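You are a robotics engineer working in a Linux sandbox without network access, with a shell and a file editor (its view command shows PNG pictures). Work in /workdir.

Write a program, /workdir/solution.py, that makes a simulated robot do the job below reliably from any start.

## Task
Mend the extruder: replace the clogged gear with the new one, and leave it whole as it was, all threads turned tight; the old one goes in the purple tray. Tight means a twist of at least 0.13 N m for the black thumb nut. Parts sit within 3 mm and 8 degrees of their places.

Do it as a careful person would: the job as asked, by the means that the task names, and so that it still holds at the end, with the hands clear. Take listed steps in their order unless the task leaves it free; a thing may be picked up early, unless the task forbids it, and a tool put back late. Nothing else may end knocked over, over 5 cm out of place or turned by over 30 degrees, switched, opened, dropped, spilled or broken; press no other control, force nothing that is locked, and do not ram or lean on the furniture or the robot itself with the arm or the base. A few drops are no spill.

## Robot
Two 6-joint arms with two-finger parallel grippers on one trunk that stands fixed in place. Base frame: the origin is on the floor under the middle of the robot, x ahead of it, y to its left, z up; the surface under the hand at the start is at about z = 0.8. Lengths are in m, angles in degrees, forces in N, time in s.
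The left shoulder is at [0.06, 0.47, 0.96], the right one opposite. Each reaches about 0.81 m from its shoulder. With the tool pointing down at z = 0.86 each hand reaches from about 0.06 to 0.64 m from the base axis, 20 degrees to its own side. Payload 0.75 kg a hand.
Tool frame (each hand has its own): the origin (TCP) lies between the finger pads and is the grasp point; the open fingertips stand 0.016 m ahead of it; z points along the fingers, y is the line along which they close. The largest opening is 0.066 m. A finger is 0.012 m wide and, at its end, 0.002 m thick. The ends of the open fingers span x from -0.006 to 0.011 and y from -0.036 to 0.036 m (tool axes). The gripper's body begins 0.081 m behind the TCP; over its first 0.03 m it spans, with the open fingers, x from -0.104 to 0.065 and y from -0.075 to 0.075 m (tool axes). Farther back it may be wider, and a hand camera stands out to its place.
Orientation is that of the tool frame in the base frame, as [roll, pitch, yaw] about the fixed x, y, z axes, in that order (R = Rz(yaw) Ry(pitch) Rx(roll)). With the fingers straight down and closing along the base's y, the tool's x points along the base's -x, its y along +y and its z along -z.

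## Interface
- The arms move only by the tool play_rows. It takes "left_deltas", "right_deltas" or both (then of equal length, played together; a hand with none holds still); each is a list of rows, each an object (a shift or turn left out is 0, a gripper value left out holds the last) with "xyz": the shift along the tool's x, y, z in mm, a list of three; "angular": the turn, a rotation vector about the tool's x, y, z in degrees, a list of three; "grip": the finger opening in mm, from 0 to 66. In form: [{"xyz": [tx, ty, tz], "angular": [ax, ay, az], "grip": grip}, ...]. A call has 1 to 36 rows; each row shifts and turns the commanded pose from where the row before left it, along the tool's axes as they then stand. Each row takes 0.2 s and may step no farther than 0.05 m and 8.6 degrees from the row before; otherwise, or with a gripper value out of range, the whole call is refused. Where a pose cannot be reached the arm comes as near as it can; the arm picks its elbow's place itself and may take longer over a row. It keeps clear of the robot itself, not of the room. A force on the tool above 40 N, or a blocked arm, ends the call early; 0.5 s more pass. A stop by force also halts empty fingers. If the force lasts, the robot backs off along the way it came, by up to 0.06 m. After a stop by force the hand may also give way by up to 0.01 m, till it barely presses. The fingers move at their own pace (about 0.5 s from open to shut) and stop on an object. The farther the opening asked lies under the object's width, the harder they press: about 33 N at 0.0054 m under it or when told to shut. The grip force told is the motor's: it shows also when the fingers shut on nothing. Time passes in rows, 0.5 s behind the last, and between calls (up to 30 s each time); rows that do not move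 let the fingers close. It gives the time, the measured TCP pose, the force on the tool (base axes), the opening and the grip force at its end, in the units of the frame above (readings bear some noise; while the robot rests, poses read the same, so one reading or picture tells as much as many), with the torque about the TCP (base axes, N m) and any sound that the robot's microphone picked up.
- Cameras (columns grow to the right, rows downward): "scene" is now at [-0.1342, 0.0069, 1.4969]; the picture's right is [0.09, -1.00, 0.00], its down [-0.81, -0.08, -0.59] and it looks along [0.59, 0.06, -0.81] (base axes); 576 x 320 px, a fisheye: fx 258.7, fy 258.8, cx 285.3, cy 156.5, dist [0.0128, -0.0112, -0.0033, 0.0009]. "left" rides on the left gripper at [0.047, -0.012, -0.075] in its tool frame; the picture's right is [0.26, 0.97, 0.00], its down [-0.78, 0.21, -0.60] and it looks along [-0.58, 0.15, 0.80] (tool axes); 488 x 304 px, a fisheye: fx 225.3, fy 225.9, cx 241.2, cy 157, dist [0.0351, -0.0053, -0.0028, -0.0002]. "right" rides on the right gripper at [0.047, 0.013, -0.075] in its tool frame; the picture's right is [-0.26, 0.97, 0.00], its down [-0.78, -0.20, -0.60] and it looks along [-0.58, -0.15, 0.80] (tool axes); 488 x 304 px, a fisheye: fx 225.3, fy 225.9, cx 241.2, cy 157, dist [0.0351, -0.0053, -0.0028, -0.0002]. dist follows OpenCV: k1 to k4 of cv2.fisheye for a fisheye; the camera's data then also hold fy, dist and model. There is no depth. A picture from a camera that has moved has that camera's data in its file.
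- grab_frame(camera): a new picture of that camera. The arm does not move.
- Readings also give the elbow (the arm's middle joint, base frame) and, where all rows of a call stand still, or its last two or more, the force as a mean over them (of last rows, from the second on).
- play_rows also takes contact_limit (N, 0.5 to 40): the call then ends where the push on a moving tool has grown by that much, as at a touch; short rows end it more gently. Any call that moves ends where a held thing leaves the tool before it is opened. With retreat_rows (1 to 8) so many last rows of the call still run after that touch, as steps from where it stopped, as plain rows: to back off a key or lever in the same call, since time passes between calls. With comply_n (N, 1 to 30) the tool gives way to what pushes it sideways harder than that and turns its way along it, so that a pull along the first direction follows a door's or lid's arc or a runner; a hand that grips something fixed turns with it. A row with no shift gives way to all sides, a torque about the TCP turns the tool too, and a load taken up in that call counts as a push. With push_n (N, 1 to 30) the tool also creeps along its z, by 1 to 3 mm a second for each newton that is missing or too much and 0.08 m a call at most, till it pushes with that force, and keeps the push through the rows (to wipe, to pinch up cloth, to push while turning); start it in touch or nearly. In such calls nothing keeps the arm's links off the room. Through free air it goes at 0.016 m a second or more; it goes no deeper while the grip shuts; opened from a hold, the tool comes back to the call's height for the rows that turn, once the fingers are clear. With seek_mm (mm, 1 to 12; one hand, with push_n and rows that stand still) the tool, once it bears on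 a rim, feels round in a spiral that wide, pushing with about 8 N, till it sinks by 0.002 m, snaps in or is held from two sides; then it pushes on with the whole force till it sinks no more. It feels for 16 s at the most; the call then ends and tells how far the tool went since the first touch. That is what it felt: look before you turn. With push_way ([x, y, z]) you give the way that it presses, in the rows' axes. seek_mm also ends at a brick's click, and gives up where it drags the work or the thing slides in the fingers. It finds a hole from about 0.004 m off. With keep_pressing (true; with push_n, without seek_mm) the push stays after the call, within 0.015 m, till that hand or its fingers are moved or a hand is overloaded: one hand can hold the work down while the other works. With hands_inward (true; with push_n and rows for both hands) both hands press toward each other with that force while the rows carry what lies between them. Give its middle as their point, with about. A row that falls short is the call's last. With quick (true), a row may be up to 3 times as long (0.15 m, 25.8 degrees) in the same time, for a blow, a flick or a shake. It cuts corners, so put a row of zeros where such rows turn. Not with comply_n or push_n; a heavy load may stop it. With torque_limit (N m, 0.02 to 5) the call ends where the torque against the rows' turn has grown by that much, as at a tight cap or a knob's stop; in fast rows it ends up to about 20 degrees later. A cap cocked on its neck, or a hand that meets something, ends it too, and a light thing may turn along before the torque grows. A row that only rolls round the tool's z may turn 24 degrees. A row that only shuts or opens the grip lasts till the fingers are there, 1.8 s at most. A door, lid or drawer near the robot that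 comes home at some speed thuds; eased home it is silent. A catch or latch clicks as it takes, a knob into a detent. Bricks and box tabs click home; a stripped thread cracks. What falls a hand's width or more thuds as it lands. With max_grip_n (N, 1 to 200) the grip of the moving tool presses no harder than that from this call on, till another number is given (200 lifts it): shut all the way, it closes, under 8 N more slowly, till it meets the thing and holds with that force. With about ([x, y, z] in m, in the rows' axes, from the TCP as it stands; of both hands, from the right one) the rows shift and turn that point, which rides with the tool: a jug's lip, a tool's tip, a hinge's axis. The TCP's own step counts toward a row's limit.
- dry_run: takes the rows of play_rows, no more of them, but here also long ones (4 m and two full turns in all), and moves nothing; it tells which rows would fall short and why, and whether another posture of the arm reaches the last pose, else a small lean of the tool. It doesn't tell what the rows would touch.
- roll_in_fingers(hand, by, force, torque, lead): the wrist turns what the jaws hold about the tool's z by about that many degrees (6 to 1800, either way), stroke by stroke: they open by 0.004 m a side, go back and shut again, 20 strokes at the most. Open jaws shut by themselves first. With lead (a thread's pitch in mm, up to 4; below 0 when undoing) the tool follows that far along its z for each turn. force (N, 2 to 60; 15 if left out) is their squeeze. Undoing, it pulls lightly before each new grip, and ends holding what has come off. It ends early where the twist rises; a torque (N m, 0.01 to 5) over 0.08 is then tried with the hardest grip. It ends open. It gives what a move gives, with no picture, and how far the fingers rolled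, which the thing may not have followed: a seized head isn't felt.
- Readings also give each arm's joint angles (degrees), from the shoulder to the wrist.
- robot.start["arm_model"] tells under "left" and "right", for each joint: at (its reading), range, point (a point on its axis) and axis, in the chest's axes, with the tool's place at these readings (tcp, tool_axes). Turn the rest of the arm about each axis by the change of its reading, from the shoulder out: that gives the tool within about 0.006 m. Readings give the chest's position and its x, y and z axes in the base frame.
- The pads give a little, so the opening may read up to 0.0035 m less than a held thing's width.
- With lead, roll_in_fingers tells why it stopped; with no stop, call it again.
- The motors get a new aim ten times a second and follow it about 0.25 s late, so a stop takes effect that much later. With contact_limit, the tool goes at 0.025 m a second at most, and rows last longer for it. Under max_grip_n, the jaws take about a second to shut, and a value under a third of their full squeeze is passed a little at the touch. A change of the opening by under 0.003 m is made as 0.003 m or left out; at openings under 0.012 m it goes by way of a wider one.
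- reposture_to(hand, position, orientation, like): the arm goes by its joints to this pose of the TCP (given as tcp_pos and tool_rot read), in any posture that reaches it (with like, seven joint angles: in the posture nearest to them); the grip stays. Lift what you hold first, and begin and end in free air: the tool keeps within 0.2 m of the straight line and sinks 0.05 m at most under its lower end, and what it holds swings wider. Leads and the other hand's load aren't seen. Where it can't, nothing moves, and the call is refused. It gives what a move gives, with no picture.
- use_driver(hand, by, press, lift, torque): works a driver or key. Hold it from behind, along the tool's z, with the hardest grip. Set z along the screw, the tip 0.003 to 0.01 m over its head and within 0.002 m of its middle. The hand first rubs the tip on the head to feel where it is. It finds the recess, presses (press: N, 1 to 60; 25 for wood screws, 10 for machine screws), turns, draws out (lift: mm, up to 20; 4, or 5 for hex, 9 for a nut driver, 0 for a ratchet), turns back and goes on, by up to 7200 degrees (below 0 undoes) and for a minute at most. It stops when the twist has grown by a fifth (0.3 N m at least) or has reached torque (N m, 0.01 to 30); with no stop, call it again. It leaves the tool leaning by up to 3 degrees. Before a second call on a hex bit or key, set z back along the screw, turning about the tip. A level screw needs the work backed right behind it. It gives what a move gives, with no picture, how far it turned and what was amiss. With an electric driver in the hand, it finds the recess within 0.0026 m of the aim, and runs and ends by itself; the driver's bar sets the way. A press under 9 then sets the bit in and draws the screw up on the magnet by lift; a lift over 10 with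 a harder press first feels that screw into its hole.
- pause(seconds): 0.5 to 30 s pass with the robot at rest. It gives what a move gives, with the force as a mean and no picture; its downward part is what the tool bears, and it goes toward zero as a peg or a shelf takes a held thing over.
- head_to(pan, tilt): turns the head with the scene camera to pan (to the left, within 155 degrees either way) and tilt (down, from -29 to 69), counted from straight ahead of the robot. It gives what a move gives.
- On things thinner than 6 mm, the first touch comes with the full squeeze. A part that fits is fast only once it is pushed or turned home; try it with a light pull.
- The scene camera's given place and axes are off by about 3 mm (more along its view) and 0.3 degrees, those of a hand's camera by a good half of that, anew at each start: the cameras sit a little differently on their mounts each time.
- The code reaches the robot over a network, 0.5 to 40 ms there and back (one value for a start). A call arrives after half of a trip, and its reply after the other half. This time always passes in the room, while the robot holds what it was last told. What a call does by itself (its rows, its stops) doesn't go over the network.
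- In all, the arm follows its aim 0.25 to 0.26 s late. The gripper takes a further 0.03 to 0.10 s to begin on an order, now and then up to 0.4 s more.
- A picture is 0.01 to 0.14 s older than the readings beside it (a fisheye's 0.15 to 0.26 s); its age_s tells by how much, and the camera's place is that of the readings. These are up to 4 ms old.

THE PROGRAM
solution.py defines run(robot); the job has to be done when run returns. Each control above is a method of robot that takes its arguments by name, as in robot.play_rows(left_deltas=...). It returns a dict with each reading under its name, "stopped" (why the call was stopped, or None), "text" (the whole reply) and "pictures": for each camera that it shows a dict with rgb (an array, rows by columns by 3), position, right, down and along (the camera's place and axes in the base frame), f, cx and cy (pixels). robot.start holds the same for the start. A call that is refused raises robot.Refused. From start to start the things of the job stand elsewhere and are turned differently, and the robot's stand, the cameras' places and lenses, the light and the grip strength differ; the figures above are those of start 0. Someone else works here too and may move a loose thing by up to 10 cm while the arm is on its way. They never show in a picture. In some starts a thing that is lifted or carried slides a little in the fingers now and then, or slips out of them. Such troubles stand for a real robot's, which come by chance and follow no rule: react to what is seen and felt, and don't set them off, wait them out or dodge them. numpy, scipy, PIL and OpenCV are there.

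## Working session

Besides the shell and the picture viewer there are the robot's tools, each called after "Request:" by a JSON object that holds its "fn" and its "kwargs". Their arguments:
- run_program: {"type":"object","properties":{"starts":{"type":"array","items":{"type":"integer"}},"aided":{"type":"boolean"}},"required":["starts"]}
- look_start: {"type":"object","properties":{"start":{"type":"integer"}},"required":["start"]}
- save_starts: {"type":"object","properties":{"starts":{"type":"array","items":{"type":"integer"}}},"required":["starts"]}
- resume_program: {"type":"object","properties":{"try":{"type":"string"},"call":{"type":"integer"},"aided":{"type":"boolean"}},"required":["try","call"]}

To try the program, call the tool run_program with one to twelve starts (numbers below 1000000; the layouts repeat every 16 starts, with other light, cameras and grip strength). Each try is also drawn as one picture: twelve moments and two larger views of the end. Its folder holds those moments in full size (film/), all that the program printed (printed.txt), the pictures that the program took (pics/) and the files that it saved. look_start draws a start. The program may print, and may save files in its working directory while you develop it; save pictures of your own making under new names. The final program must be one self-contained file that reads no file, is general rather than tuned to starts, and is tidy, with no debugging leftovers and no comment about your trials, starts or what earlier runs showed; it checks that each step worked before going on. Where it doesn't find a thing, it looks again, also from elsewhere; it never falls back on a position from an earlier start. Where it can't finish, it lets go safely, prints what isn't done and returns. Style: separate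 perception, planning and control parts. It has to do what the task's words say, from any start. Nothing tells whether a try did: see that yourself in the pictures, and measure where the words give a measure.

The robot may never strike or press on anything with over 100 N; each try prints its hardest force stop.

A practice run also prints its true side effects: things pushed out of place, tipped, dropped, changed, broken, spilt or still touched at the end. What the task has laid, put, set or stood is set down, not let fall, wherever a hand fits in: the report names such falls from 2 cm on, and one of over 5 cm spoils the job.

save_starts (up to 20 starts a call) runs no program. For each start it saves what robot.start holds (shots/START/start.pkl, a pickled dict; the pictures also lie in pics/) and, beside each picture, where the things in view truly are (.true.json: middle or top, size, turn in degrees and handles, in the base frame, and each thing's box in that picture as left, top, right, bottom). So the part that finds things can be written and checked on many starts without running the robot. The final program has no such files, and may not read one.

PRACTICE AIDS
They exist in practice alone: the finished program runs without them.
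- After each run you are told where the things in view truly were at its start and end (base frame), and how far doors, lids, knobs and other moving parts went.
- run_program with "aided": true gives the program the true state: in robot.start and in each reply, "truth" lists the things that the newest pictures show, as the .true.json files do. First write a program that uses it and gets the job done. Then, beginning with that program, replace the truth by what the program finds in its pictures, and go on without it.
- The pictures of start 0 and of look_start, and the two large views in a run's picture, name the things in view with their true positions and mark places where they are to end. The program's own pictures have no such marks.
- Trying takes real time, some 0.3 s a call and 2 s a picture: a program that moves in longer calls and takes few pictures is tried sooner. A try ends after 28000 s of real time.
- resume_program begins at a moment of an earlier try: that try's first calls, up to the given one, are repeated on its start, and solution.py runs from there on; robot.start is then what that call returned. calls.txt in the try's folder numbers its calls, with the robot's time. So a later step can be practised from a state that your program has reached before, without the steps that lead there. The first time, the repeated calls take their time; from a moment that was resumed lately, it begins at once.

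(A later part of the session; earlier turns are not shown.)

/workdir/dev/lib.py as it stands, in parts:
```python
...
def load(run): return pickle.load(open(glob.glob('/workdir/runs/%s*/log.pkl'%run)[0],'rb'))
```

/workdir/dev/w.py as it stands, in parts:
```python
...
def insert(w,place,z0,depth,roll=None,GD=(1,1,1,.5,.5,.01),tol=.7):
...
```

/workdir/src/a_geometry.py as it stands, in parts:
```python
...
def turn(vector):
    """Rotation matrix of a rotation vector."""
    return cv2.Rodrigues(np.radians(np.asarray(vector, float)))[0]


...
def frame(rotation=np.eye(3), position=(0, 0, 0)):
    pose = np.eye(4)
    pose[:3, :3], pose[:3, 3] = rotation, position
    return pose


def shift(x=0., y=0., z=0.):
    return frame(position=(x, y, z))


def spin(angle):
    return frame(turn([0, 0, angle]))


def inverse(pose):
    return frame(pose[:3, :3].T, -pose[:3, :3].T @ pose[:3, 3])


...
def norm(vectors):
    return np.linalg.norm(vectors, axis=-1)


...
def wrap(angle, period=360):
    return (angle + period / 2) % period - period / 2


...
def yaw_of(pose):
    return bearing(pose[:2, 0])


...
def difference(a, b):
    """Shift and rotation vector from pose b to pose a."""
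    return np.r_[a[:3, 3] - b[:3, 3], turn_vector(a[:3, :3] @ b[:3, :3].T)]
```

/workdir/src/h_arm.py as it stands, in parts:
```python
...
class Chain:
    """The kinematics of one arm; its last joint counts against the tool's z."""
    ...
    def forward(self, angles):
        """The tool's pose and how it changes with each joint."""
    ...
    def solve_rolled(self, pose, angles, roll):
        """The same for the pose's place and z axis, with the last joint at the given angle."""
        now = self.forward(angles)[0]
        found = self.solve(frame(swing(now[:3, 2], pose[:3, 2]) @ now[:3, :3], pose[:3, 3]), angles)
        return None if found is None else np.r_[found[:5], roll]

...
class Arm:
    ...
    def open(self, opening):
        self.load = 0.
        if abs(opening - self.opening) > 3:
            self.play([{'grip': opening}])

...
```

View /workdir/runs/027_start11/film.png

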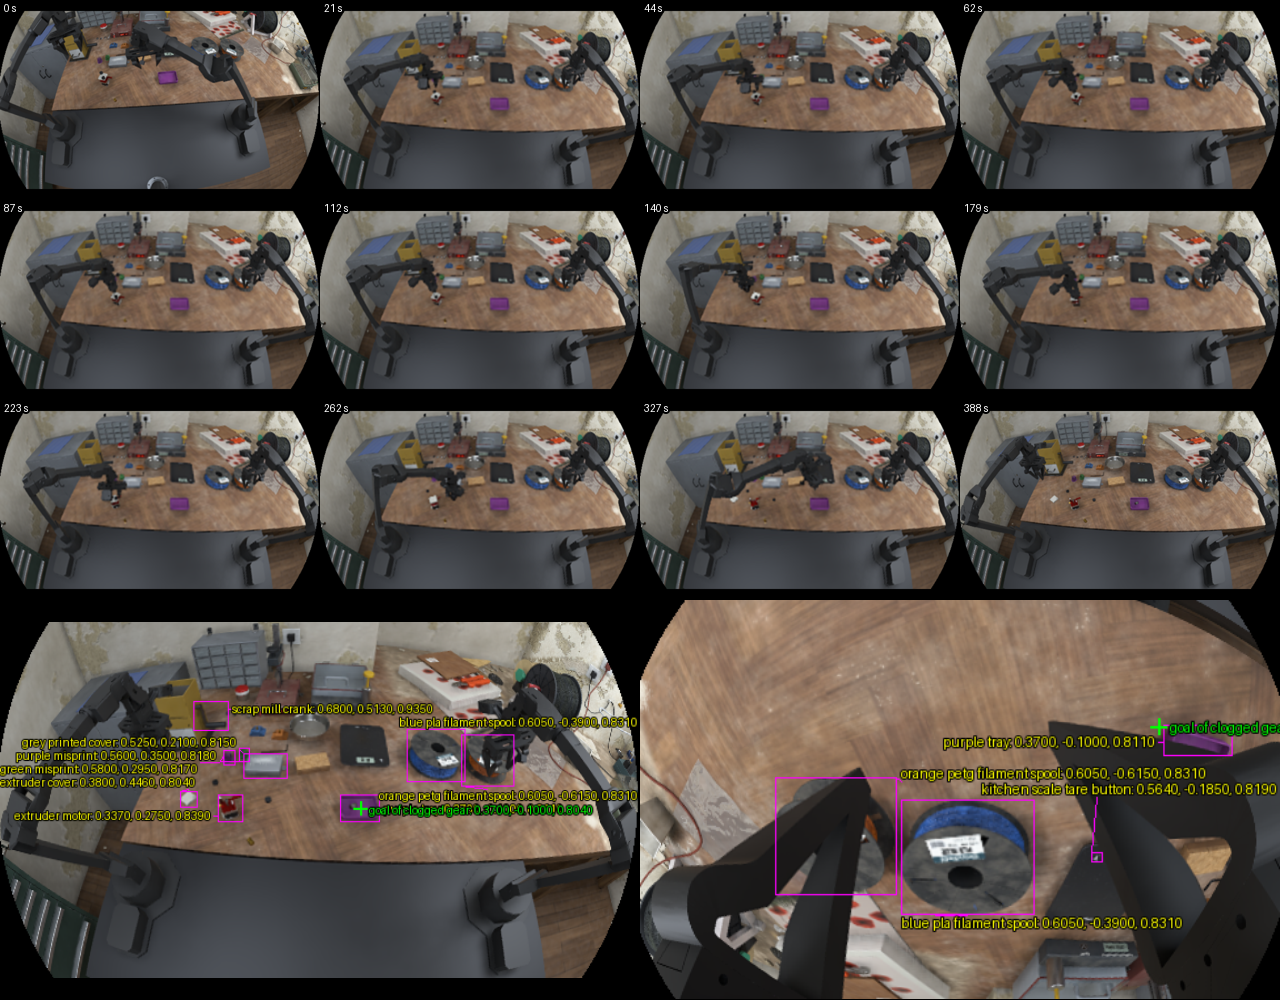

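```bash
cd /workdir/runs; grep -v "NO READ" 027_start9/trace.txt | awk '/STEP 6/,0' | sed -e 's/ F \[/ [/; s/blanut([^)]*) y[-0-9]* t[0-9]*//g; s/clogea([^)]*) y[-0-9]* t[0-9]*//g' | cut -c1-215 | head -92
```

```text
[273 342]  === STEP 6 refit new gear
[273 342]  > pick_up new gear
[273 342]   > close_in new gear <2.0 -0.0 29.0 y118.4 t0.0,0.0> (105 40)
[276 346]    #43 close_in <359.9 151.6 937.0 y-61.4 t-0.6,0.1> j6 -14 op 26.4 [ 2.7 -3.7 -0.9] extmot(383,106,39) y-53 t0 newgea(355,153,10) y153 t0 extcov(421,319,4) y-27 t0   
[276 346]       fit[2] 0.89 n48 <357.1 150.0 797.9 y0.0 t-0.6,0.3> moved [-2.7 -3.3 -2.1] in tool [  0.9  -4.5 139.1] tilt [0.1 0.1]
[278 348]    #44 close_in <357.5 149.1 869.1 y-61.4 t-1.0,0.1> j6 -14 op 26.4 [ 0.4 -0.3  1.6] extmot(383,106,39) y-53 t0 newgea(355,153,10) y153 t0 extcov(421,319,4) y-27 t0   
[278 348]       fit[2] 0.75 n64 <356.8 148.7 794.9 y0.0 t-0.6,0.3> moved [-0.3 -1.3 -3. ] in tool [ 0.8 -1.9 74.2] tilt [-0.   0.4]
[280 350]     land <357.4 147.1 823.9 y118.4 t0.6,-0.3>  miss [-0.5 -2.1  2.6] trim [ 0.4  1.4 -2.8]
[281 350]    #45 close_in <356.9 145.0 826.5 y-61.7 t-0.8,0.2> j6 -14 op 26.4 [0.6 0.  1.2] extmot(383,106,39) y-53 t0 newgea(355,153,10) y153 t0 extcov(421,319,4) y-27 t0  
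[281 350]       fit[2] 0.80 n91 <355.7 148.9 796.9 y0.0 t-0.6,0.3> moved [-1.   0.2  2. ] in tool [ 4.3  0.5 29.6] tilt [-0.   0.2]
[283 353]     land <356.4 147.3 825.9 y118.4 t0.6,-0.3>  miss [-0.4  0.4 -0.5] trim [ 0.7  1.1 -2.4]
[284 353]    #46 close_in <356.0 147.7 825.4 y-61.1 t-0.8,0.5> j6 -13 op 26.4 [-0.2 -0.2  1.8] extmot(383,106,39) y-53 t0 newgea(355,153,10) y153 t0 extcov(421,319,4) y-27 t0  
[284 353]       fit[2] 0.88 n92 <355.8 149.1 797.0 y0.0 t-0.7,0.2> moved [0.1 0.2 0.1] in tool [ 1.7  0.3 28.4] tilt [-0.3  0. ]
[285 354]    shut_on 13.30  13.6
[286 356]  > put_on new gear
[286 356]   > offer new gear 45
[289 360]    #47 place <385.4 111.5 918.1 y169.2 t-0.1,-0.4> j6 -143 op 13.6 [-1.9  2.7  0.4] extmot(383,106,39) y-53 t0 newgea(389,114,103) y24 t1 extcov(421,319,4) y-27 t0   
[289 360]       fit[2] 0.59 n44 <387.1 111.0 890.4 y-129.7 t-0.4,-0.3> moved [ 0.1 -0.3  0.8] in tool [ 1.8  0.3 27.7] tilt [-0.4  0. ]
[289 360]       fit[12] 0.47 n203 <391.1 107.9 799.6 y124.0 t-0.4,0.2> moved [ 0.4 -0.  -1.7] in tool [  6.3   3.3 118.5] tilt [-0.5 -0.6]
[291 362]     land <388.9 109.0 893.2 y-11.0 t0.1,-0.2>  miss [-0.9  1.1 -3.3] trim [ 1.4  0.2 -0.1]
[292 362]    #48 place <388.0 110.1 889.9 y169.2 t-0.3,0.2> j6 -143 op 13.6 [-0.8  0.2  1. ] extmot(383,106,39) y-53 t0 newgea(392,113,75) y24 t1 extcov(421,319,4) y-27 t0   
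[292 362]       fit[2] 0.67 n42 <389.8 108.9 862.3 y-129.7 t-0.6,0.2> moved [-0.  -0.5  0.1] in tool [ 1.9  0.8 27.6] tilt [-0.4 -0. ]
[292 362]       fit[12] 0.56 n218 <390.3 108.3 800.7 y124.3 t-0.4,0.0> moved [-0.8  0.4  1.1] in tool [ 2.1  1.2 89.2] tilt [-0.1  0.1]
[292 362]   < offer = ( ) 
[294 366]    land <388.2 109.5 885.8 y-10.7 t0.1,0.1>  miss [ 2.3 -1.   2.2] trim [-0.4  0.9 -0.1]
[295 366]   #49 place <390.5 108.5 888.0 y169.7 t-0.3,0.1> j6 -143 op 13.6 [ 0.3 -0.2  6.9] extmot(383,106,39) y-53 t0 newgea(394,111,73) y24 t1 extcov(421,319,4) y-27 t0   
[295 366]      fit[2] 0.69 n45 <392.5 107.4 860.6 y-129.2 t-0.7,0.2> moved [0.2 0.  0.2] in tool [ 2.   0.8 27.4] tilt [-0.4 -0. ]
[295 366]      fit[12] 0.65 n244 <390.7 108.4 800.0 y124.4 t-0.4,-0.0> moved [ 0.4  0.1 -0.7] in tool [-0.3  0.  88. ] tilt [-0.1  0.1]
[298 369]    land <388.4 109.4 884.9 y-10.6 t0.0,0.1>  miss [ 0.4 -0.   3.1] trim [-0.7  1.  -0.1]
[299 369]   #50 place <388.8 109.4 888.0 y169.7 t-0.0,-0.2> j6 -143 op 13.6 [ 0.6 -1.1  5.3] extmot(383,106,39) y-53 t0 newgea(392,112,73) y24 t1 extcov(421,319,4) y-27 t0   
[299 369]      fit[2] 0.81 n40 <390.7 108.4 860.7 y-129.2 t-0.4,0.0> moved [ 0.  -0.   0.1] in tool [ 2.1  0.8 27.3] tilt [-0.4 -0.1]
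[299 369]      fit[12] 0.61 n244 <390.3 108.3 800.3 y124.3 t-0.4,-0.2> moved [-0.3 -0.1  0.3] in tool [ 1.7  1.1 87.7] tilt [-0.4  0. ]
[302 373]    land <389.1 109.1 885.1 y-10.7 t0.0,0.4>  miss [0.8 0.8 2.9] trim [-1.3  0.4 -0.1]
[303 373]   #51 place <389.9 109.9 888.0 y169.6 t-0.2,-0.3> j6 -143 op 13.6 [0.5 0.5 6.3] extmot(383,106,39) y-53 t0 newgea(393,113,73) y24 t1 extcov(421,319,4) y-27 t0   
[303 373]      fit[2] 0.76 n43 <391.9 108.9 860.8 y-129.3 t-0.6,-0.0> moved [0.  0.  0.1] in tool [ 2.1  0.8 27.2] tilt [-0.4 -0.2]
[303 373]      fit[12] 0.62 n246 <390.4 108.1 800.2 y124.3 t-0.3,-0.1> moved [ 0.1 -0.2 -0.1] in tool [ 0.7  2.1 87.8] tilt [-0.2 -0.2]
[306 377]    land <387.0 109.0 884.9 y-10.7 t-0.1,0.3>  miss [-1.  -2.   3.1] trim [-0.5  1.9 -0.1]
[307 377]   #52 place <386.0 107.0 888.0 y169.0 t-0.3,-0.4> j6 -143 op 13.6 [ 0.6 -0.7  6.6] extmot(383,106,39) y-53 t0 newgea(389,110,73) y24 t1 extcov(421,319,4) y-27 t0   
[307 377]      fit[2] 0.74 n46 <388.2 106.1 860.9 y-129.9 t-0.7,-0.1> moved [0.1 0.  0.1] in tool [ 2.2  0.7 27.1] tilt [-0.5 -0.2]
[307 377]      fit[12] 0.53 n247 <390.5 108.1 800.7 y124.4 t-0.3,-0.2> moved [ 0.1 -0.   0.5] in tool [ 3.9 -1.3 87.3] tilt [-0.  -0.2]
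[310 381]    land <388.2 109.9 885.3 y-10.6 t-0.2,0.4>  miss [-1.   0.8  2.6] trim [ 0.3  1.3 -0.1]
[311 381]   #53 place <387.2 110.7 887.9 y169.6 t0.0,-0.5> j6 -142 op 13.6 [0.2 0.7 7.4] extmot(383,106,39) y-53 t0 newgea(391,114,73) y24 t2 extcov(421,319,4) y-27 t0   
[311 381]      fit[2] 0.65 n45 <389.9 110.0 861.8 y-129.3 t-0.4,-0.3> moved [0.7 0.1 1. ] in tool [ 2.9  0.4 26.1] tilt [-0.4 -0.2]
[311 381]      fit[12] 0.52 n220 <390.2 108.2 800.6 y124.3 t-0.3,-0.1> moved [-0.3  0.1 -0.1] in tool [ 3.6  2.6 87.3] tilt [-0.4 -0.3]
[314 385]    land <387.2 107.8 884.3 y-10.7 t-0.1,0.4>  miss [1.3 0.3 3.8] trim [-0.7  1.1 -0.1]
[315 385]   #54 place <388.5 108.1 888.1 y169.2 t0.1,-0.2> j6 -143 op 13.6 [0.5 0.2 8.3] extmot(383,106,39) y-53 t0 newgea(392,111,73) y24 t1 extcov(421,319,4) y-27 t0   
[315 385]      fit[2] 0.82 n43 <390.9 107.4 861.6 y-129.7 t-0.2,-0.1> moved [-0.3  0.2 -0.4] in tool [ 2.6  0.3 26.5] tilt [-0.2 -0. ]
[315 385]      fit[12] 0.61 n245 <390.6 108.5 800.8 y124.5 t-0.2,-0.2> moved [0.4 0.2 0.2] in tool [ 2.1 -0.4 87.3] tilt [-0.3  0.1]
[316 386]  !!! RECOVER the new gear does not go on
[317 387]  > put_on new gear
[317 387]   > offer new gear 45
[319 388]    #55 place <388.6 108.4 920.9 y169.5 t0.0,-0.5> j6 -143 op 13.6 [ 3.5 -4.1  0.4] extmot(383,106,39) y-53 t0 newgea(392,111,106) y24 t2 extcov(421,319,4) y-27 t0   
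[319 388]       fit[2] 0.67 n39 <391.1 108.1 894.6 y-129.4 t-0.2,-0.4> moved [0.1 0.2 0.2] in tool [ 2.6  0.1 26.3] tilt [-0.2 -0.1]
[319 388]       fit[12] 0.44 n216 <391.2 108.1 800.1 y124.4 t-0.3,-0.2> moved [ 0.6 -0.3 -0.6] in tool [  2.8   0.8 120.7] tilt [-0.3 -0.2]
[319 388]  !!! RECOVER the extruder is not where it was
[320 389]  > find extruder
[323 393]   #56 find <359.6 141.4 990.8 y-47.4 t-0.2,-0.3> j6 0 op 13.4 [ 3.1 -3.9 -1.5] extmot(383,106,39) y-53 t0 newgea(358,146,175) y177 t1 extcov(421,319,4) y-27 t0  
[323 393]      fit[2] 0.57 n45 <358.2 143.5 964.0 y13.7 t-0.1,-0.4> moved [ 0.2  0.  -0.5] in tool [ 2.5  0.2 26.8] tilt [-0.1 -0.1]
[323 393]      fit[12] 0.68 n98 <390.3 107.5 800.3 y124.5 t-0.5,-0.2> moved [-0.3 -0.9 -0.5] in tool [-46.1  -1.3 190.4] tilt [ 0.3 -0.2]
[323 393]  > put_on new gear
[323 393]   > offer new gear 45
[326 397]    #57 place <385.2 107.3 920.6 y169.2 t-0.8,-0.6> j6 -142 op 13.4 [ 0.4 -0.3  1.3] extmot(383,106,39) y-53 t0 newgea(389,110,105) y33 t1 extcov(421,319,4) y-27 t0   
[326 397]       fit[2] 0.70 n44 <388.0 106.9 894.2 y-129.7 t-0.9,-0.4> moved [0.1 0.1 0.3] in tool [ 2.5  0.1 26.4] tilt [-0.1 -0.1]
[326 397]       fit[12] 0.46 n226 <391.0 107.8 799.0 y124.0 t-0.4,-0.0> moved [ 0.6  0.3 -1.3] in tool [  4.1  -0.1 121.6] tilt [ 0.3 -0.6]
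[328 400]     land <387.9 108.4 891.5 y-11.0 t0.3,0.1>  miss [-0.2  0.6  2. ] trim [-0.5  0.7 -1.7]
[329 400]    #58 place <387.7 109.0 893.5 y169.1 t-0.5,-0.1> j6 -143 op 13.4 [0.4 0.4 1. ] extmot(383,106,39) y-53 t0 newgea(392,112,78) y33 t1 extcov(421,319,4) y-27 t0   
[329 400]       fit[2] 0.76 n45 <390.4 108.2 866.9 y-129.8 t-0.5,-0.1> moved [-0.  -0.2 -0.1] in tool [ 2.5  0.3 26.6] tilt [ 0. -0.]
[329 400]       fit[12] 0.58 n229 <390.3 107.8 799.4 y124.2 t-0.4,0.1> moved [-0.7 -0.   0.4] in tool [ 1.9  1.  94.1] tilt [ 0.1 -0.3]
[329 400]   < offer = ( ) 
[331 403]    land <387.3 108.8 883.5 y-10.8 t0.4,-0.1>  miss [-0.6  0.1 -0.8] trim [-0.1  0.6 -1.7]
[332 403]   #59 place <386.7 108.9 882.7 y169.5 t-0.2,0.0> j6 -143 op 13.4 [-0.5  0.2  1.2] extmot(383,106,39) y-53 t0 newgea(390,112,67) y34 t1 extcov(421,319,4) y-27 t0   
[332 403]      fit[2] 0.90 n43 <389.2 108.0 856.3 y-129.4 t-0.1,0.1> moved [ 0.  -0.1  0.2] in tool [ 2.6  0.4 26.4] tilt [ 0.  -0.1]
[332 403]      fit[12] 0.59 n233 <390.1 108.2 800.1 y124.2 t-0.3,-0.0> moved [-0.1  0.4  0.7] in tool [ 3.2  0.  82.6] tilt [-0.1  0.1]
[334 405]   #60 place <386.9 108.3 869.1 y169.2 t-0.6,-0.1> j6 -142 op 13.4 [-0.4  0.3  5.9] extmot(383,106,39) y-53 t0 newgea(391,111,54) y34 t1 extcov(421,319,4) y-27 t0   
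[334 405]      fit[2] 0.66 n46 <389.7 107.4 842.9 y-129.7 t-0.5,-0.0> moved [ 0.1 -0.1  0.1] in tool [ 2.7  0.5 26.3] tilt [ 0.1 -0.1]
[334 405]      fit[12] 0.59 n268 <390.4 107.9 800.1 y124.3 t-0.3,-0.0> moved [ 0.3 -0.3 -0. ] in tool [ 2.8 -0.  69.1] tilt [ 0.3 -0.1]
[338 409]   #61 put_on <387.7 108.0 901.7 y169.0 t-0.9,-0.3> j6 -143 op 26.5 [ 1.4 -1.4 -2.5] extmot(383,107,39) y-53 t0 newgea(390,112,54) y33 t0 extcov(421,319,4) y-27 t0   
[338 409]      fit[14] 0.55 n322 <390.8 108.3 799.9 y124.6 t-0.3,0.4> moved [ 0.4  0.4 -0.2] in tool [  1.6   0.  101.9] tilt [ 0.4 -0.8]
[338 409]    level_on_pin  new gear 44.00  
[338 409]  === done; next ck7 at call 338
[338 409]  === STEP 7 refit cover
[338 409]  > pick_up cover
[338 409]   > close_in cover <2.5 0.0 18.5 y-90.0 t0.0,0.0> (105 40)
[343 415]    #62 close_in <420.8 316.0 925.3 y-120.1 t-0.4,0.9> j6 -98 op 56.5 [ 0.1 -0.8  1.5] extmot(383,107,39) y-53 t0 newgea(390,112,54) y33 t0 extcov(421,319,4) y-27 t0   
[343 415]       fit[3] 1.00 n101 <423.8 319.3 800.5 y149.9 t-0.4,0.5> moved [ 1.2  1.2 -1. ] in tool [  5.7  -0.8 124.8] tilt [-0.3  0.2]
[345 417]    #63 close_in <422.3 316.8 858.6 y-120.2 t-0.5,0.7> j6 -98 op 56.5 [ 0.1 -0.2  0.6] extmot(383,107,39) y-53 t0 newgea(390,112,54) y33 t0 extcov(421,319,4) y-27 t0   
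[345 417]       fit[3] 0.73 n145 <422.7 318.8 801.1 y149.8 t-0.6,0.4> moved [-1.1 -0.5  0.6] in tool [ 2.3 -1.5 57.5] tilt [-0.4  0.1]
[347 420]     land <421.2 316.8 819.6 y59.8 t0.6,-0.4>  miss [-0.  -0.4  0.2] trim [-0.1  0.8 -1.8]
[348 420]    #64 close_in <421.2 316.4 819.8 y-120.0 t-0.7,0.8> j6 -98 op 56.5 [ 0.  -0.5  1.7] extmot(383,107,39) y-53 t0 newgea(390,112,54) y33 t0 extcov(421,319,4) y-27 t0   
[348 420]       fit[3] 0.89 n189 <421.6 318.4 800.7 y149.8 t-1.0,0.0> moved [-1.1 -0.4 -0.3] in tool [ 2. -1. 19.] tilt [-0.8  0.1]
[349 422]    shut_on 41.20  41.2
[350 424]  > put_on cover
```

```bash
cd /workdir/runs; f() { grep -v "NO READ" $1/trace.txt | sed -e 's/ F \[/ [/; s/blanut([^)]*) y[-0-9]* t[0-9]*//g; s/clogea([^)]*) y[-0-9]* t[0-9]*//g; s/newgea([^)]*) y[-0-9]* t[0-9]*//g'; }; f 027_start9 | head -16 | cut -c1-200; echo ...; f 027_start9 | awk '/put_on cover/,0' | cut -c1-200 | head -48
```

```text
[0 0]  === STEP 0 survey
[7 8]  #0 g <306.6 402.6 1080.9 y-16.1 t-0.4,0.6> j6 -1 op 66.0 [ 2.3 -0.4  0.6] extmot(417,89,39) y-85 t0  extcov(426,90,69) y-85 t0
[7 8]   calibrate  [ 45.5 -12.6 -75.5]
[8 8]  #1 g <309.0 -399.0 1081.3 y16.2 t-0.4,-1.4> j6 1 op 66.0 [2.6 0.6 2.1] extmot(417,89,39) y-85 t0  extcov(426,90,69) y-85 t0
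[8 8]   calibrate  [ 45.7  12.6 -74. ]
[8 8]  > find extruder
[10 16]   #2 find <396.5 120.2 989.9 y-46.1 t-0.4,-0.1> j6 0 op 66.0 [-3.5  3.  -1.3] extmot(417,89,39) y-85 t0  extcov(426,90,69) y-85 t0  
[10 16]      fit[23] 0.88 n201 <426.2 85.7 801.2 y92.7 t-0.5,0.3> moved [-0.9 -3.7  1.2] in tool [-44.8  -3.5 188.8] tilt [0.4 0.1]
[10 16]  === done; next ck1 at call 10
[10 16]  === STEP 1 bring_near
[12 18]  #3 bring_near <426.3 84.8 934.6 y-46.6 t-0.6,0.3> j6 -0 op 66.0 [-4.   3.9 -0.1] extmot(417,89,39) y-85 t0  extcov(426,90,69) y-85 t0  
[12 18]     fit[23] 0.84 n243 <426.4 87.0 801.0 y92.7 t-0.8,0.1> moved [ 0.2  1.3 -0.2] in tool [  2.9   1.1 133.6] tilt [ 0.  -0.3]
[12 18]  > drag first nut <396.4 87.0 801.0 y92.7 t-0.8,0.1>
[12 18]   > close_in first nut <0.7 0.0 20.5 y41.0 t0.0,0.0> (32)
[15 20]    #4 close_in <410.1 101.6 922.7 y-46.1 t-0.9,-0.1> j6 1 op 35.0 [ 4.2 -4.3  0.1] extmot(417,89,39) y-85 t0  extcov(426,90,69) y-85 t0  
[15 20]       fit[23] 0.92 n230 <426.2 85.7 800.9 y92.5 t-1.0,0.4> moved [-0.1 -1.3 -0.1] in tool [-21.5  -0.9 121.9] tilt [0.5 0.2]
...
[350 424]  > put_on cover
[350 424]   > offer cover 90
[352 427]    #65 place <387.7 108.1 926.5 y-145.4 t0.3,0.7> j6 -98 op 41.2 [-1.   1.5  0.8] extmot(383,107,39) y-53 t0  extcov(389,112,111) y-53 t1   
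[352 427]       fit[3] 0.90 n151 <389.2 109.2 907.9 y124.4 t-0.4,0.1> moved [-0.1  0.2  0.4] in tool [ 2.1 -0.2 18.6] tilt [-1.   0.1]
[352 427]       fit[14] 0.49 n132 <391.9 108.4 800.2 y124.8 t-0.5,0.5> moved [1.1 0.2 0.3] in tool [  5.2   1.2 126.3] tilt [-0.9 -0.3]
[354 430]     land <389.6 108.1 900.8 y35.0 t-0.2,-1.1>  miss [ 0.6 -0.4 -1. ] trim [-0.5  1.1 -1.1]
[355 430]    #66 place <390.2 107.7 899.8 y-144.8 t0.1,1.1> j6 -98 op 41.2 [1.  0.2 0.1] extmot(383,107,39) y-53 t0 extcov(392,111,84) y-52 t1   
[355 430]       fit[3] 0.95 n152 <391.8 108.6 881.1 y125.0 t-0.7,0.4> moved [ 0.  -0.1 -0.1] in tool [ 2.1 -0.1 18.7] tilt [-1.  0.]
[355 430]       fit[14] 0.45 n114 <391.0 109.1 800.0 y124.0 t-0.5,0.5> moved [-0.9  0.6 -0.2] in tool [ 2.7 -2.  99.8] tilt [-0.9  0.1]
[355 430]  !!! RECOVER the extruder is not where it was
[356 431]  > find extruder
[359 435]   #67 find <360.7 142.9 990.6 y-47.1 t-0.0,-0.1> j6 0 op 41.2 [ 3.6 -2.7 -0.2] extmot(383,107,39) y-53 t0 extcov(360,146,175) y45 t2   
[359 435]      fit[3] 0.95 n155 <359.2 144.4 972.0 y-137.3 t0.9,-0.8> moved [-0.  0.  0.] in tool [ 2.1 -0.1 18.6] tilt [-1.1  0.2]
[359 435]      fit[14] 0.00 n0 <391.9 108.4 800.2 y124.8 t-0.5,0.5> moved [0. 0. 0.] in tool [-46.8  -0.9 190.3] tilt [0.8 0. ]
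[359 435]      fit[1] 1.00 n48 <467.9 -65.6 795.1 y90.5 t-0.2,0.1> moved [-4.9 -9.3  0.5] in tool [-226.1  -63.8  194.9] tilt [0.3 0. ]
[359 435]      fit[2] 0.62 n16 <463.3 -43.5 807.3 y-98.8 t-0.6,0.1> moved [-2.9 -4.3 -0. ] in tool [-206.7  -52.   182.9] tilt [ 0.6 -0.2]
[359 435]      fit[3] 1.00 n36 <445.3 204.8 801.9 y114.4 t-1.2,0.7> moved [ 5.1 -4.1  0.7] in tool [-12.6 103.8 188.9] tilt [ 1.4 -0.3]
[359 435]      fit[3] 0.80 n38 <367.8 227.9 802.2 y131.4 t-1.5,0.3> moved [ 5.5 -1.1  1.1] in tool [ 57.1  62.8 188.6] tilt [ 1.3 -0.8]
[359 435]    search  extruder [391.9 108.4] 135 = False 
[361 442]   !! stopped in row 6 (left hand): the held thing left the tool; the commanded pose is now the measured one ['heard: thud, thud'] clock: 442.2|left_tcp_pos: [0.3706, 0.0704, 0.9909]|left_too
[361 442]  !!! RECOVER the left arm was stopped: stopped in row 6 (left hand): the held thing left the tool; the commanded pose is now the measured one
[363 444]  > find cover
[366 447]   #68 find <342.5 105.4 990.4 y-52.3 t-0.2,0.2> j6 -0 op 35.0 [ 3.9 -5.   0.8] extmot(383,107,39) y-53 t0  extcov(29,105,-639) y115 t90   
[366 447]      fit[3] 0.06 n74 <380.7 45.2 800.2 y-35.0 t-0.5,0.5> moved [ 10.1 -25.2  -0. ] in tool [-70.   -6.6 190.6] tilt [ 0.4 -0.1]
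[366 447]      fit[14] 0.58 n179 <391.8 106.1 801.8 y125.0 t-0.8,0.7> moved [-0.1 -2.4  1.6] in tool [-28.7  39.4 188.7] tilt [ 0.8 -0.2]
[366 447]      fit[1] 0.97 n80 <472.7 -67.8 792.6 y90.0 t0.0,0.1> moved [ 4.8 -2.1 -2.6] in tool [-215.6   -2.8  199. ] tilt [-0.3  0.1]
[366 447]      fit[2] 0.59 n24 <465.1 -44.1 806.7 y-98.8 t-0.6,0.1> moved [ 1.8 -0.6 -0.6] in tool [-192.3    5.6  184.7] tilt [ 0.2 -0.4]
[366 447]      fit[3] 0.99 n34 <446.7 203.7 802.3 y114.4 t-1.2,0.7> moved [ 1.4 -1.1  0.4] in tool [ 15.  142.6 188.1] tilt [ 1.  -0.5]
[366 447]      fit[3] 0.88 n38 <369.1 226.3 802.4 y131.4 t-1.5,0.3> moved [ 1.3 -1.7  0.2] in tool [ 80.4  95.  187.6] tilt [ 0.8 -1. ]
[366 447]    search  cover [370.6  70.4] 135 = False 
[369 452]   #69 find <346.7 31.3 991.1 y58.0 t-0.2,0.4> j6 115 op 35.0 [-3.   5.7 -1.2] extmot(383,107,39) y-53 t0  extcov(29,105,-639) y-66 t90   
[369 452]      fit[3] 0.25 n6 <401.7 104.9 800.9 y-38.7 t-0.5,0.5> moved [31.1 34.5  0.8] in tool [-92.3  -6.3 189.9] tilt [0.1 0.3]
[369 452]      fit[14] 0.53 n180 <395.3 104.4 799.8 y123.9 t-1.2,0.7> moved [ 3.5 -1.6 -2. ] in tool [-88.4  -1.1 191. ] tilt [0.2 1. ]
[369 452]      fit[1] 0.83 n75 <475.9 -63.5 791.1 y90.4 t0.1,-0.1> moved [ 3.1  4.2 -1.4] in tool [  11.3 -158.4  201.1] tilt [ 0.2 -0.6]
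[369 452]      fit[2] 0.80 n27 <469.0 -46.3 807.0 y-98.8 t-0.6,0.1> moved [ 3.8 -2.3  0.3] in tool [   0.4 -143.5  185.2] tilt [0.4 0.2]
[369 452]      fit[3] 0.97 n31 <449.2 200.1 801.9 y114.4 t-1.2,0.7> moved [ 2.5 -3.5 -0.4] in tool [-198.2    3.9  188.5] tilt [0.2 1. ]
[369 452]      fit[3] 0.94 n31 <372.1 222.1 801.3 y131.4 t-1.5,0.3> moved [ 3.  -4.1 -1.1] in tool [-176.    80.9  188.7] tilt [0.8 1. ]
[369 452]    search  cover [370.6  70.4] 135 = False 
[372 457]   #70 find <415.1 85.1 990.3 y-162.1 t0.1,0.8> j6 -115 op 35.0 [-4.5  4.8 -1.5] extmot(383,107,39) y-53 t0  extcov(29,105,-639) y110 t90   
[372 457]      fit[3] 0.29 n42 <390.0 120.4 800.2 y-38.2 t-0.5,0.5> moved [19.4 50.   0. ] in tool [-12.  -43.6 189.7] tilt [-0.7  0.1]
[372 457]      fit[14] 0.46 n195 <394.6 109.4 798.7 y124.5 t-0.9,0.8> moved [-0.7  4.9 -1.1] in tool [-11.1 -31.7 191.3] tilt [-0.9 -0.4]
[372 457]      fit[1] 0.77 n118 <470.9 -62.2 790.1 y90.7 t0.0,0.0> moved [-5.   1.3 -1. ] in tool [  8.9 154.9 202. ] tilt [-0.3  0.7]
[372 457]      fit[2] 1.00 n27 <468.7 -41.0 806.1 y-98.8 t-0.6,0.1> moved [-0.3  5.4 -0.9] in tool [ 13.2 134.2 185.8] tilt [-0.8  0.4]
[372 457]      fit[3] 0.80 n35 <372.8 229.2 801.7 y131.4 t-1.5,0.3> moved [0.7 7.1 0.4] in tool [   5.1 -152.5  186.8] tilt [-1.6 -0. ]
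[372 457]    search  cover [370.6  70.4] 135 = False 
[375 462]   #71 find <409.3 30.5 993.9 y-51.3 t-5.2,6.6> j6 0 op 35.0 [-3.   6.1 -2.4] extmot(383,107,39) y-53 t0  extcov(29,105,-639) y-67 t90   
[375 462]      fit[3] 0.00 n0 <370.6 70.4 800.2 y-27.4 t-0.5,0.5> moved [0. 0. 0.] in tool [ 83.   -4.9 183.6] tilt [-7.7 -0.2]
[375 462]      fit[1] 0.85 n90 <474.4 -61.7 790.1 y90.2 t0.0,0.2> moved [ 3.5  0.6 -0. ] in tool [-81.6  -6.5 218.1] tilt [-8.3  0. ]
```

```bash
cd /workdir/runs; grep -v "NO READ" 027_start5/trace.txt | awk '/STEP 8/,0' | sed -e 's/ F \[/ [/; s/extcov([^)]*) y[-0-9]* t[0-9]*//g; s/clogea([^)]*) y[-0-9]* t[0-9]*//g; s/newgea([^)]*) y[-0-9]* t[0-9]*//g' | cut -c1-200 | head -64 | tail -50; grep -h -B3 -A3 '!!' 026_start0/trace.txt | grep -v "NO READ"| cut -c1-260 | head -20
```

```text
[367 435]   !! stopped in row 8 (left hand): the held thing left the tool; the commanded pose is now the measured one [] clock: 434.8|left_tcp_pos: [0.3173, 0.1672, 0.9321]|left_tool_rot: [176.5, -1.4
[367 435]  !!! RECOVER the left arm was stopped: stopped in row 8 (left hand): the held thing left the tool; the commanded pose is now the measured one
[369 436]  > find first nut
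[371 438]   #71 find <285.8 202.0 992.0 y-49.9 t-0.4,0.5> j6 -0 op 35.1 [ 2.1 -2.2  0.5] extmot(354,69,39) y-62 t0   blanut(301,129,6) y-79 t180
[371 438]      fit[3] 0.92 n38 <313.2 156.7 801.5 y-70.6 t-1.3,-4.3> moved [ -4.1 -10.5  -0.4] in tool [-50.3  -8.2 191. ] tilt [-3.1 -3.8]
[371 438]  > pick_up first nut
[371 438]   > close_in first nut <0.7 0.0 20.5 y-160.5 t0.0,0.0> (105 40)
[373 440]    #72 close_in <310.3 149.3 925.0 y-51.0 t-1.4,-4.7> j6 4 op 35.1 [-1.3  2.5 -0.1] extmot(354,69,39) y-62 t0   blanut(301,129,6) y-79 t180
[373 440]       fit[3] 0.79 n48 <311.3 144.7 801.1 y-70.6 t-1.3,-4.3> moved [ -1.9 -12.   -0.5] in tool [-10.2 -11.  123.1] tilt [0.3 0.3]
[375 442]    #73 close_in <310.0 139.2 862.2 y-50.8 t-1.6,-4.2> j6 6 op 35.1 [ 0.8 -0.4  1.5] extmot(354,69,39) y-62 t0   blanut(301,129,6) y-79 t180
[375 442]       fit[3] 0.80 n65 <308.1 138.7 798.2 y-70.6 t-1.4,-4.3> moved [-3.2 -6.  -2.9] in tool [-1.8 -6.1 63.7] tilt [-0.1  0.2]
[377 445]     land <308.1 136.6 818.6 y128.9 t1.4,4.3>  miss [-0.8  2.6 -2.5] trim [ 0.4  0.3 -0.6]
[378 445]    #74 close_in <307.3 139.2 816.1 y-50.8 t-1.2,-4.3> j6 7 op 35.1 [-0.7  1.1  3.3] extmot(354,69,39) y-62 t0   blanut(301,129,6) y-79 t180
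[378 445]       fit[3] 0.74 n89 <306.6 134.8 796.9 y-70.6 t-1.4,-4.3> moved [-1.6 -3.9 -1.4] in tool [-3.8 -4.6 18.8] tilt [ 0.1 -0.1]
[380 448]     land <306.5 132.7 817.3 y128.9 t1.4,4.3>  miss [1.3 0.3 0.2] trim [-0.6  0.1 -0.8]
[381 448]    #75 close_in <307.8 133.0 817.5 y-51.0 t-1.7,-3.8> j6 7 op 35.1 [ 1.4 -0.7  0.4] extmot(354,69,39) y-62 t0   blanut(301,129,6) y-79 t180
[381 448]       fit[3] 0.71 n90 <306.1 134.9 796.9 y-70.6 t-1.4,-4.3> moved [-0.4  0.1  0.1] in tool [ 1.9 -1.4 20.6] tilt [-0.6 -0.1]
[382 450]    shut_on 18.50  18.7
[383 452]  > start_nut first nut
[383 452]   > offer first nut 155.11
[386 456]    #76 place <388.2 72.2 930.3 y99.0 t-1.5,-5.0> j6 151 op 18.7 [-3.9  4.5 -0.9] extmot(354,69,39) y-62 t0   blanut(274,1,6) y39 t0 blanut(383,68,120) y70 t179
[386 456]       fit[3] 0.74 n53 <389.1 72.7 909.7 y79.3 t-1.6,-4.5> moved [0.  0.6 0.1] in tool [ 1.3 -0.1 20.6] tilt [-0.5 -0. ]
[386 456]       fit[17] 0.91 n148 <372.0 83.0 801.8 y-55.5 t-1.2,-4.5> moved [ 2.2 -1.3 -0.2] in tool [ -2.7  19.5 128.5] tilt [-0.5 -0.4]
[388 458]     land <391.0 72.1 903.8 y-80.4 t1.2,5.0>  miss [-0.   0.2 -0.1] trim [-0.6 -0.1 -0.7]
[389 458]    #77 place <391.0 72.3 903.7 y99.8 t-1.2,-5.0> j6 152 op 18.7 [ 0.3 -1.   1.1] extmot(354,69,39) y-62 t0   blanut(274,1,6) y39 t0 blanut(386,67,93) y71 t179
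[389 458]       fit[3] 0.73 n53 <391.7 73.0 882.8 y80.1 t-1.2,-4.4> moved [-0.   0.2 -0.3] in tool [ 1.2 -0.1 20.9] tilt [-0.6 -0.1]
[389 458]       fit[17] 0.89 n139 <370.5 81.6 800.9 y-56.0 t-1.2,-4.6> moved [-1.5 -1.5 -0.9] in tool [ -4.2  22.2 102.8] tilt [-0.4  0. ]
[391 461]     land <389.6 70.0 903.1 y-80.9 t1.2,5.2>  miss [-1.  -0.7 -0.2] trim [ 0.2  0.5 -0.6]
[392 461]    #78 place <388.6 69.3 902.9 y99.5 t-1.3,-4.8> j6 152 op 18.7 [0.8 0.3 1. ] extmot(354,69,39) y-62 t0   blanut(274,1,6) y39 t0 blanut(383,64,92) y71 t179
[392 461]       fit[3] 0.74 n53 <389.4 69.9 882.0 y79.8 t-1.4,-4.2> moved [-0.  -0.1  0. ] in tool [ 1.2 -0.1 20.8] tilt [-0.6 -0.1]
[392 461]       fit[17] 0.87 n146 <370.2 81.5 801.6 y-56.1 t-1.2,-4.6> moved [-0.4 -0.1  0.7] in tool [ -7.1  19.9 101.5] tilt [-0.1 -0.2]
[392 461]   < offer = ( ) 
[394 464]    land <389.5 70.4 897.8 y-81.0 t1.1,5.2>  miss [-0.2  0.3 -0.3] trim [ 0.3  0.3 -0.6]
[397 467]   #79 place <387.2 70.6 895.2 y54.0 t-0.7,-5.0> j6 107 op 18.7 [0.7 0.7 3.6] extmot(354,69,39) y-62 t0   blanut(274,1,6) y39 t0 blanut(381,66,85) y25 t179
[397 467]      fit[3] 0.78 n52 <386.8 71.5 874.1 y34.4 t-0.3,-4.6> moved [-0.   0.1 -0.2] in tool [ 1.1 -0.  21.1] tilt [-0.6 -0.1]
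[397 467]      fit[17] 0.92 n161 <369.0 81.4 801.0 y-56.0 t-1.0,-4.8> moved [-1.2 -0.1 -0.6] in tool [ 9.4 17.1 94.6] tilt [0.  0.4]
[397 467]  !!! RECOVER the first nut missed its stud
[398 468]  > start_nut first nut
[398 468]   > offer first nut 154.50
[401 470]    #80 place <388.7 67.4 928.3 y98.7 t-1.1,-5.3> j6 151 op 18.7 [0.7 0.  1.6] extmot(354,69,39) y-62 t0   blanut(274,1,6) y39 t0 blanut(384,62,118) y70 t179
[401 470]       fit[3] 0.73 n52 <389.3 68.2 907.5 y79.0 t-1.1,-4.8> moved [ 0.1 -0.   0.3] in tool [ 1.2 -0.1 20.8] tilt [-0.6 -0. ]
[401 470]       fit[17] 0.90 n144 <371.1 83.3 801.9 y-55.6 t-1.2,-4.7> moved [2.1 1.9 0.9] in tool [ -7.1  19.2 127. ] tilt [-0.6 -0. ]
[403 473]     land <390.4 71.8 904.0 y-81.1 t1.1,5.3>  miss [-0.6 -0.8 -0.4] trim [ 0.7  0.9 -0.3]
[404 473]    #81 place <389.8 71.0 903.6 y99.2 t-0.9,-4.9> j6 152 op 18.7 [-0.1 -0.3  1.7] extmot(354,69,39) y-62 t0   blanut(274,1,6) y39 t0 blanut(385,66,93) y70 t179
[404 473]       fit[3] 0.75 n51 <390.5 71.5 882.9 y79.5 t-1.0,-4.3> moved [ 0.1 -0.1  0. ] in tool [ 1.3 -0.1 20.7] tilt [-0.6 -0.1]
[404 473]       fit[17] 0.89 n145 <370.3 81.6 801.3 y-56.1 t-1.2,-4.7> moved [-0.8 -1.7 -0.6] in tool [ -5.2  20.6 102.5] tilt [-0.2  0.2]
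[404 473]   < offer = ( ) 
[406 476]    land <389.5 70.5 897.3 y-81.6 t1.1,5.3>  miss [1.  0.5 0.2] trim [-0.   0.5 -0.3]
[409 478]   #82 place <388.2 71.5 893.6 y53.8 t-0.4,-5.1> j6 106 op 18.7 [-0.7  1.2  0.3] extmot(354,69,39) y-62 t0   blanut(274,1,6) y39 t0 blanut(382,67,83) y25 t178
[409 478]      fit[3] 0.78 n52 <387.7 72.4 872.6 y34.2 t-0.1,-4.7> moved [-0.   0.2 -0.3] in tool [ 1.2 -0.  21. ] tilt [-0.6 -0. ]
[308 390]    #53 place <414.0 137.4 926.7 y-57.8 t1.6,-1.6> j6 -15 op 41.1 F [-1.1  1.2  0.9] extmot(406,144,39) y-146 t0 newgea(411,137,54) y-36 t0 extcov(410,133,106) y-147 t1 blanut(510,213,6) y-15 t0 blanut(420,242,6) y-15 t0 clogea(456,-24,14) y-94 t0
[308 390]       fit[3] 0.96 n142 <411.6 140.4 904.4 y-147.9 t2.0,-2.2> moved [-0.2 -0.1 -3.6] in tool [ 2.9 -0.2 22.4] tilt [-0.8 -0. ]
[308 390]       fit[13] 0.87 n138 <409.9 147.8 801.9 y-146.8 t1.4,-1.8> moved [-1.6  2.6  0.4] in tool [  6.2   3.1 125.1] tilt [-0.1 -0.3]
[309 392]    !! stopped in row 1 (left hand): the held thing left the tool; the commanded pose is now the measured one [] clock: 391.6|left_tcp_pos: [0.4164, 0.1453, 0.9152]|left_tool_rot: [-179.8, -1.7, 123.4]|left_contact_force: [-0.9, 1.0, 0.0]|left_ft_torq
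[309 392]  !!! RECOVER the left arm was stopped: stopped in row 1 (left hand): the held thing left the tool; the commanded pose is now the measured one
[310 392]  !!! RECOVER the left hand lost what it held
[311 393]  !!! RECOVER the left hand lost what it held
```

```bash
cd /workdir; python3 - <<'E'
import sys;sys.path.insert(0,'dev')
from lib import *
L=load('027_start5');l=L[20];print(l['tag'],l['truth']['extruder motor'],l['truth'].keys())
for k in l['truth']:
    if 'gear' in k or 'nut' in k or 'cover' in k: print(k,l['truth'][k])
E
sed -n 1,12p runs/027_start5/calls.txt; ls runs/027_start5/pics | head -5; ls -d runs/*/log.pkl | tr '\n' ' '
```

```text
draw_off [{'name': 'extruder motor', 'centre': [0.362, 0.064, 0.839], 'size': [0.042, 0.074, 0.078], 'yaw': -79.0, 'tilt': 0, 'foot_top_z': [0.8, 0.878]}] dict_keys(['extruder motor', 'new gear', 'extruder cover', 'black thumb nut', 'sanding block', 'grey printed cover', 'purple tray', 'hex key', 'green misprint', 'purple misprint', 'orange printed mount', 'steel parts dish', 'kitchen scale tare button', 'kitchen scale'])
new gear [{'name': 'new gear', 'centre': [0.281, 0.102, 0.81], 'size': [0.015, 0.015, 0.02], 'yaw': -8.0, 'tilt': 0, 'foot_top_z': [0.8, 0.82]}]
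extruder cover [{'name': 'extruder cover', 'centre': [0.371, 0.066, 0.869], 'size': [0.042, 0.042, 0.008], 'yaw': -79.0, 'tilt': 0, 'foot_top_z': [0.865, 0.873]}]
black thumb nut [{'name': 'black thumb nut', 'centre': [0.353, 0.078, 0.88], 'size': [0.02, 0.02, 0.013], 'yaw': -79.0, 'tilt': 0, 'foot_top_z': [0.873, 0.886]}, {'name': 'black thumb nut', 'centre': [0.39, 0.052, 0.896], 'size': [0.02, 0.02, 0.013], 'yaw': 56.0, 'tilt': 1, 'foot_top_z': [0.889, 0.902]}]
grey printed cover [{'name': 'grey printed cover', 'centre': [0.525, 0.16, 0.815], 'size': [0.15, 0.08, 0.03], 'yaw': -90.0, 'tilt': 0, 'foot_top_z': [0.8, 0.83]}]
1 1.1 s play_rows
2 3.5 s play_rows
3 4.7 s play_rows
4 7.4 s play_rows
5 8.5 s head_to
6 9.5 s pause
7 9.5 s grab_frame
8 12.6 s grab_frame
9 12.6 s grab_frame
10 16.8 s play_rows
11 16.8 s grab_frame
12 19.0 s play_rows
000_left.json
000_left.png
000_right.json
000_right.png
000_scene.json
runs/003_start0/log.pkl runs/004_start0/log.pkl runs/005_start1/log.pkl runs/005_start5/log.pkl runs/006_start0/log.pkl runs/008_start0/log.pkl runs/009_start0/log.pkl runs/013_start0/log.pkl runs/014_start7/log.pkl runs/015_start7/log.pkl runs/016_start7/log.pkl runs/017_start7/log.pkl runs/018_start7/log.pkl runs/019_start7/log.pkl runs/020_start7/log.pkl runs/021_start7/log.pkl runs/022_start7/log.pkl runs/023_start7/log.pkl runs/024_start7/log.pkl runs/025_start16/log.pkl runs/025_start17/log.pkl runs/025_start18/log.pkl runs/025_start19/log.pkl runs/025_start20/log.pkl runs/025_start21/log.pkl runs/025_start22/log.pkl runs/025_start23/log.pkl runs/026_start0/log.pkl runs/026_start7/log.pkl runs/027_start1/log.pkl runs/027_start11/log.pkl runs/027_start3/log.pkl runs/027_start5/log.pkl runs/027_start7/log.pkl runs/027_start9/log.pkl 
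```

```bash
cd /workdir; cat > dev/t30.py <<'E'
from lib import *
from scipy.optimize import least_squares
def data(run):
    L=load(run);st=pickle.load(open('shots/0/start.pkl','rb'));c=Chain(st,'left');out=[]
    for i,l in enumerate(L):
        if l['side']!='left': continue
        a=c.solve_rolled(l['tool'],np.array([-40,30,60,0,90,0.]),0.)
        if a is None: continue
        a[5]=wrap(-yaw_of(inverse(c.forward(a)[0])@l['tool']))
        for n,prior,T,sh in l['poses']:
            if sh<.6: continue
            rel=inverse(l['tool'])@T
            if norm(rel[:3,3])>260: continue
            tr=l['truth']
            if n>=12 and 'extruder motor' in tr:
                t=tr['extruder motor'][0];P=shift(*np.array(t['centre'][:2])*1000,800)@spin(t['yaw'])@shift(0,8.2)
                if abs(wrap(t['yaw']-yaw_of(T)))>90: P=P@spin(180)
                out.append((i,a,rel,P,'ex'))
            elif n in(2,3) and T[2,3]<812 and l['opening']>25 and abs(l['opening']-41.2)>1.5:
                c_=[t for k in tr for t in tr[k] if ('gear' in k if n==2 else k in('black thumb nut','extruder cover')) and t['tilt']<3 and t['foot_top_z'][0]<.802 and norm(np.array(t['centre'][:2])*1000-T[:2,3])<30]
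                if c_: out.append((i,a,rel,shift(*np.array(c_[0]['centre'][:2])*1000,800),'part'))
    return c,out
def resid(x,c,D,model):
    R=[]
    for i,a,rel,P,k in D:
        if model=='joint': T=c.forward(a+x[:6])[0]
        elif model=='joint+m': T=c.forward(a+x[:6])[0]@frame(turn([x[6],x[7],0]),x[8:11])
        else:
            T=c.forward(a)[0];A=spin(a[0])[:3,:3];T=frame(turn(A@x[3:6])@T[:3,:3],T[:3,3]+A@x[:3])
        z=55 if k=='ex' else 12
        d=difference(T@rel@shift(z=z),P@shift(z=z));A=spin(-a[0])[:3,:3];d=np.r_[A@d[:3],A@d[3:]]
        if k!='ex': d[3:]=0
        R.append(d)
    return np.array(R)
if __name__=='__main__':
  for run in ['026_start0','026_start7','027_start1/','027_start11','027_start3','027_start5','027_start7','027_start9']:
    c,D=data(run.rstrip('/')+('' if not run.endswith('/') else '/../027_start1'))
    for model,n in(('joint',6),('tcp',6)):
        r=least_squares(lambda x:np.r_[(resid(x,c,D,model)*[1,1,1,1.5,1.5,1]).ravel(),.05*x],np.zeros(n),loss='soft_l1',f_scale=2)
        R=resid(r.x,c,D,model);p=np.array([d[4]=='part' for d in D])
        print(run,model,len(D),r.x.round(1),'rms ex',R[~p].std(0).round(1),'part',np.sqrt((R[p][:,:3]**2).mean(0)).round(1))
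E
python3 dev/t30.py
```

```text
026_start0 joint 47 [ 0.7 -1.2  2.4 -0.  -3.8  1.7] rms ex [0.4 0.4 0.5 0.6 0.3 0.3] part [1.6 2.3 0.8]
026_start0 tcp 47 [-5.7 -2.7 -1.6 -2.7 -0.3  1.1] rms ex [0.5 0.4 0.6 0.6 0.3 0.3] part [5.9 1.  0.9]
026_start7 joint 53 [-0.5  0.6 -0.9  0.3  1.4  8.4] rms ex [0.7 0.8 0.6 0.3 0.4 0.4] part [0.4 0.7 0.8]
026_start7 tcp 53 [ 3.3  0.1 -0.5  1.2  0.3  9. ] rms ex [0.7 1.  0.5 0.3 0.5 0.4] part [1.1 1.4 0.3]
027_start1/ joint 44 [-1.3 -0.8  0.9  4.2 -1.2  2.1] rms ex [0.9 0.7 1.9 0.7 0.6 0.4] part [1.4 1.7 1.8]
027_start1/ tcp 44 [-5.  -0.7  0.5 -2.4  3.2  5.6] rms ex [2.6 2.5 0.6 0.7 0.7 0.7] part [4.8 5.8 1.3]
027_start11 joint 44 [-1.3 -0.8  0.9  4.2 -1.2  2.1] rms ex [0.9 0.7 1.9 0.7 0.6 0.4] part [1.4 1.7 1.8]
027_start11 tcp 44 [-5.  -0.7  0.5 -2.4  3.2  5.6] rms ex [2.6 2.5 0.6 0.7 0.7 0.7] part [4.8 5.8 1.3]
027_start3 joint 110 [ 0.6  0.3 -0.1 -2.1  0.1  0.1] rms ex [0.5 0.7 1.  0.6 0.4 0.5] part [0.5 0.6 1.8]
027_start3 tcp 110 [ 1.6 -0.5 -1.4 -0.4 -1.9 -1.4] rms ex [0.6 0.7 0.9 0.6 0.4 0.5] part [0.6 1.4 1.5]
027_start5 joint 79 [-0.8 -1.3  2.2  4.  -2.8 -7.6] rms ex [0.9 1.2 0.6 0.5 0.4 0.3] part [1.8 2.4 2. ]
027_start5 tcp 79 [-6.2  2.5 -0.6 -1.2  4.4 -5.9] rms ex [1.5 1.2 1.  0.5 0.8 0.4] part [1.7 3.3 1.6]
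027_start7 joint 105 [-0.7  0.1 -0.1  0.6  0.9  8.3] rms ex [0.7 0.5 0.6 0.5 0.6 0.4] part [1.1 1.5 2.4]
027_start7 tcp 105 [ 4.2  1.8 -0.3  1.1  0.6  9.1] rms ex [0.7 0.6 0.5 0.5 0.6 0.4] part [1.7 2.1 1.9]
027_start9 joint 55 [-0.4  0.3 -0.3  0.4  0.9  2.1] rms ex [0.5 0.9 0.5 0.4 0.2 0.3] part [0.9 1.5 2.3]
027_start9 tcp 55 [ 2.   1.9 -0.8  0.7  0.4  2.5] rms ex [0.5 0.8 0.5 0.4 0.2 0.3] part [1.9 1.6 2.4]
```

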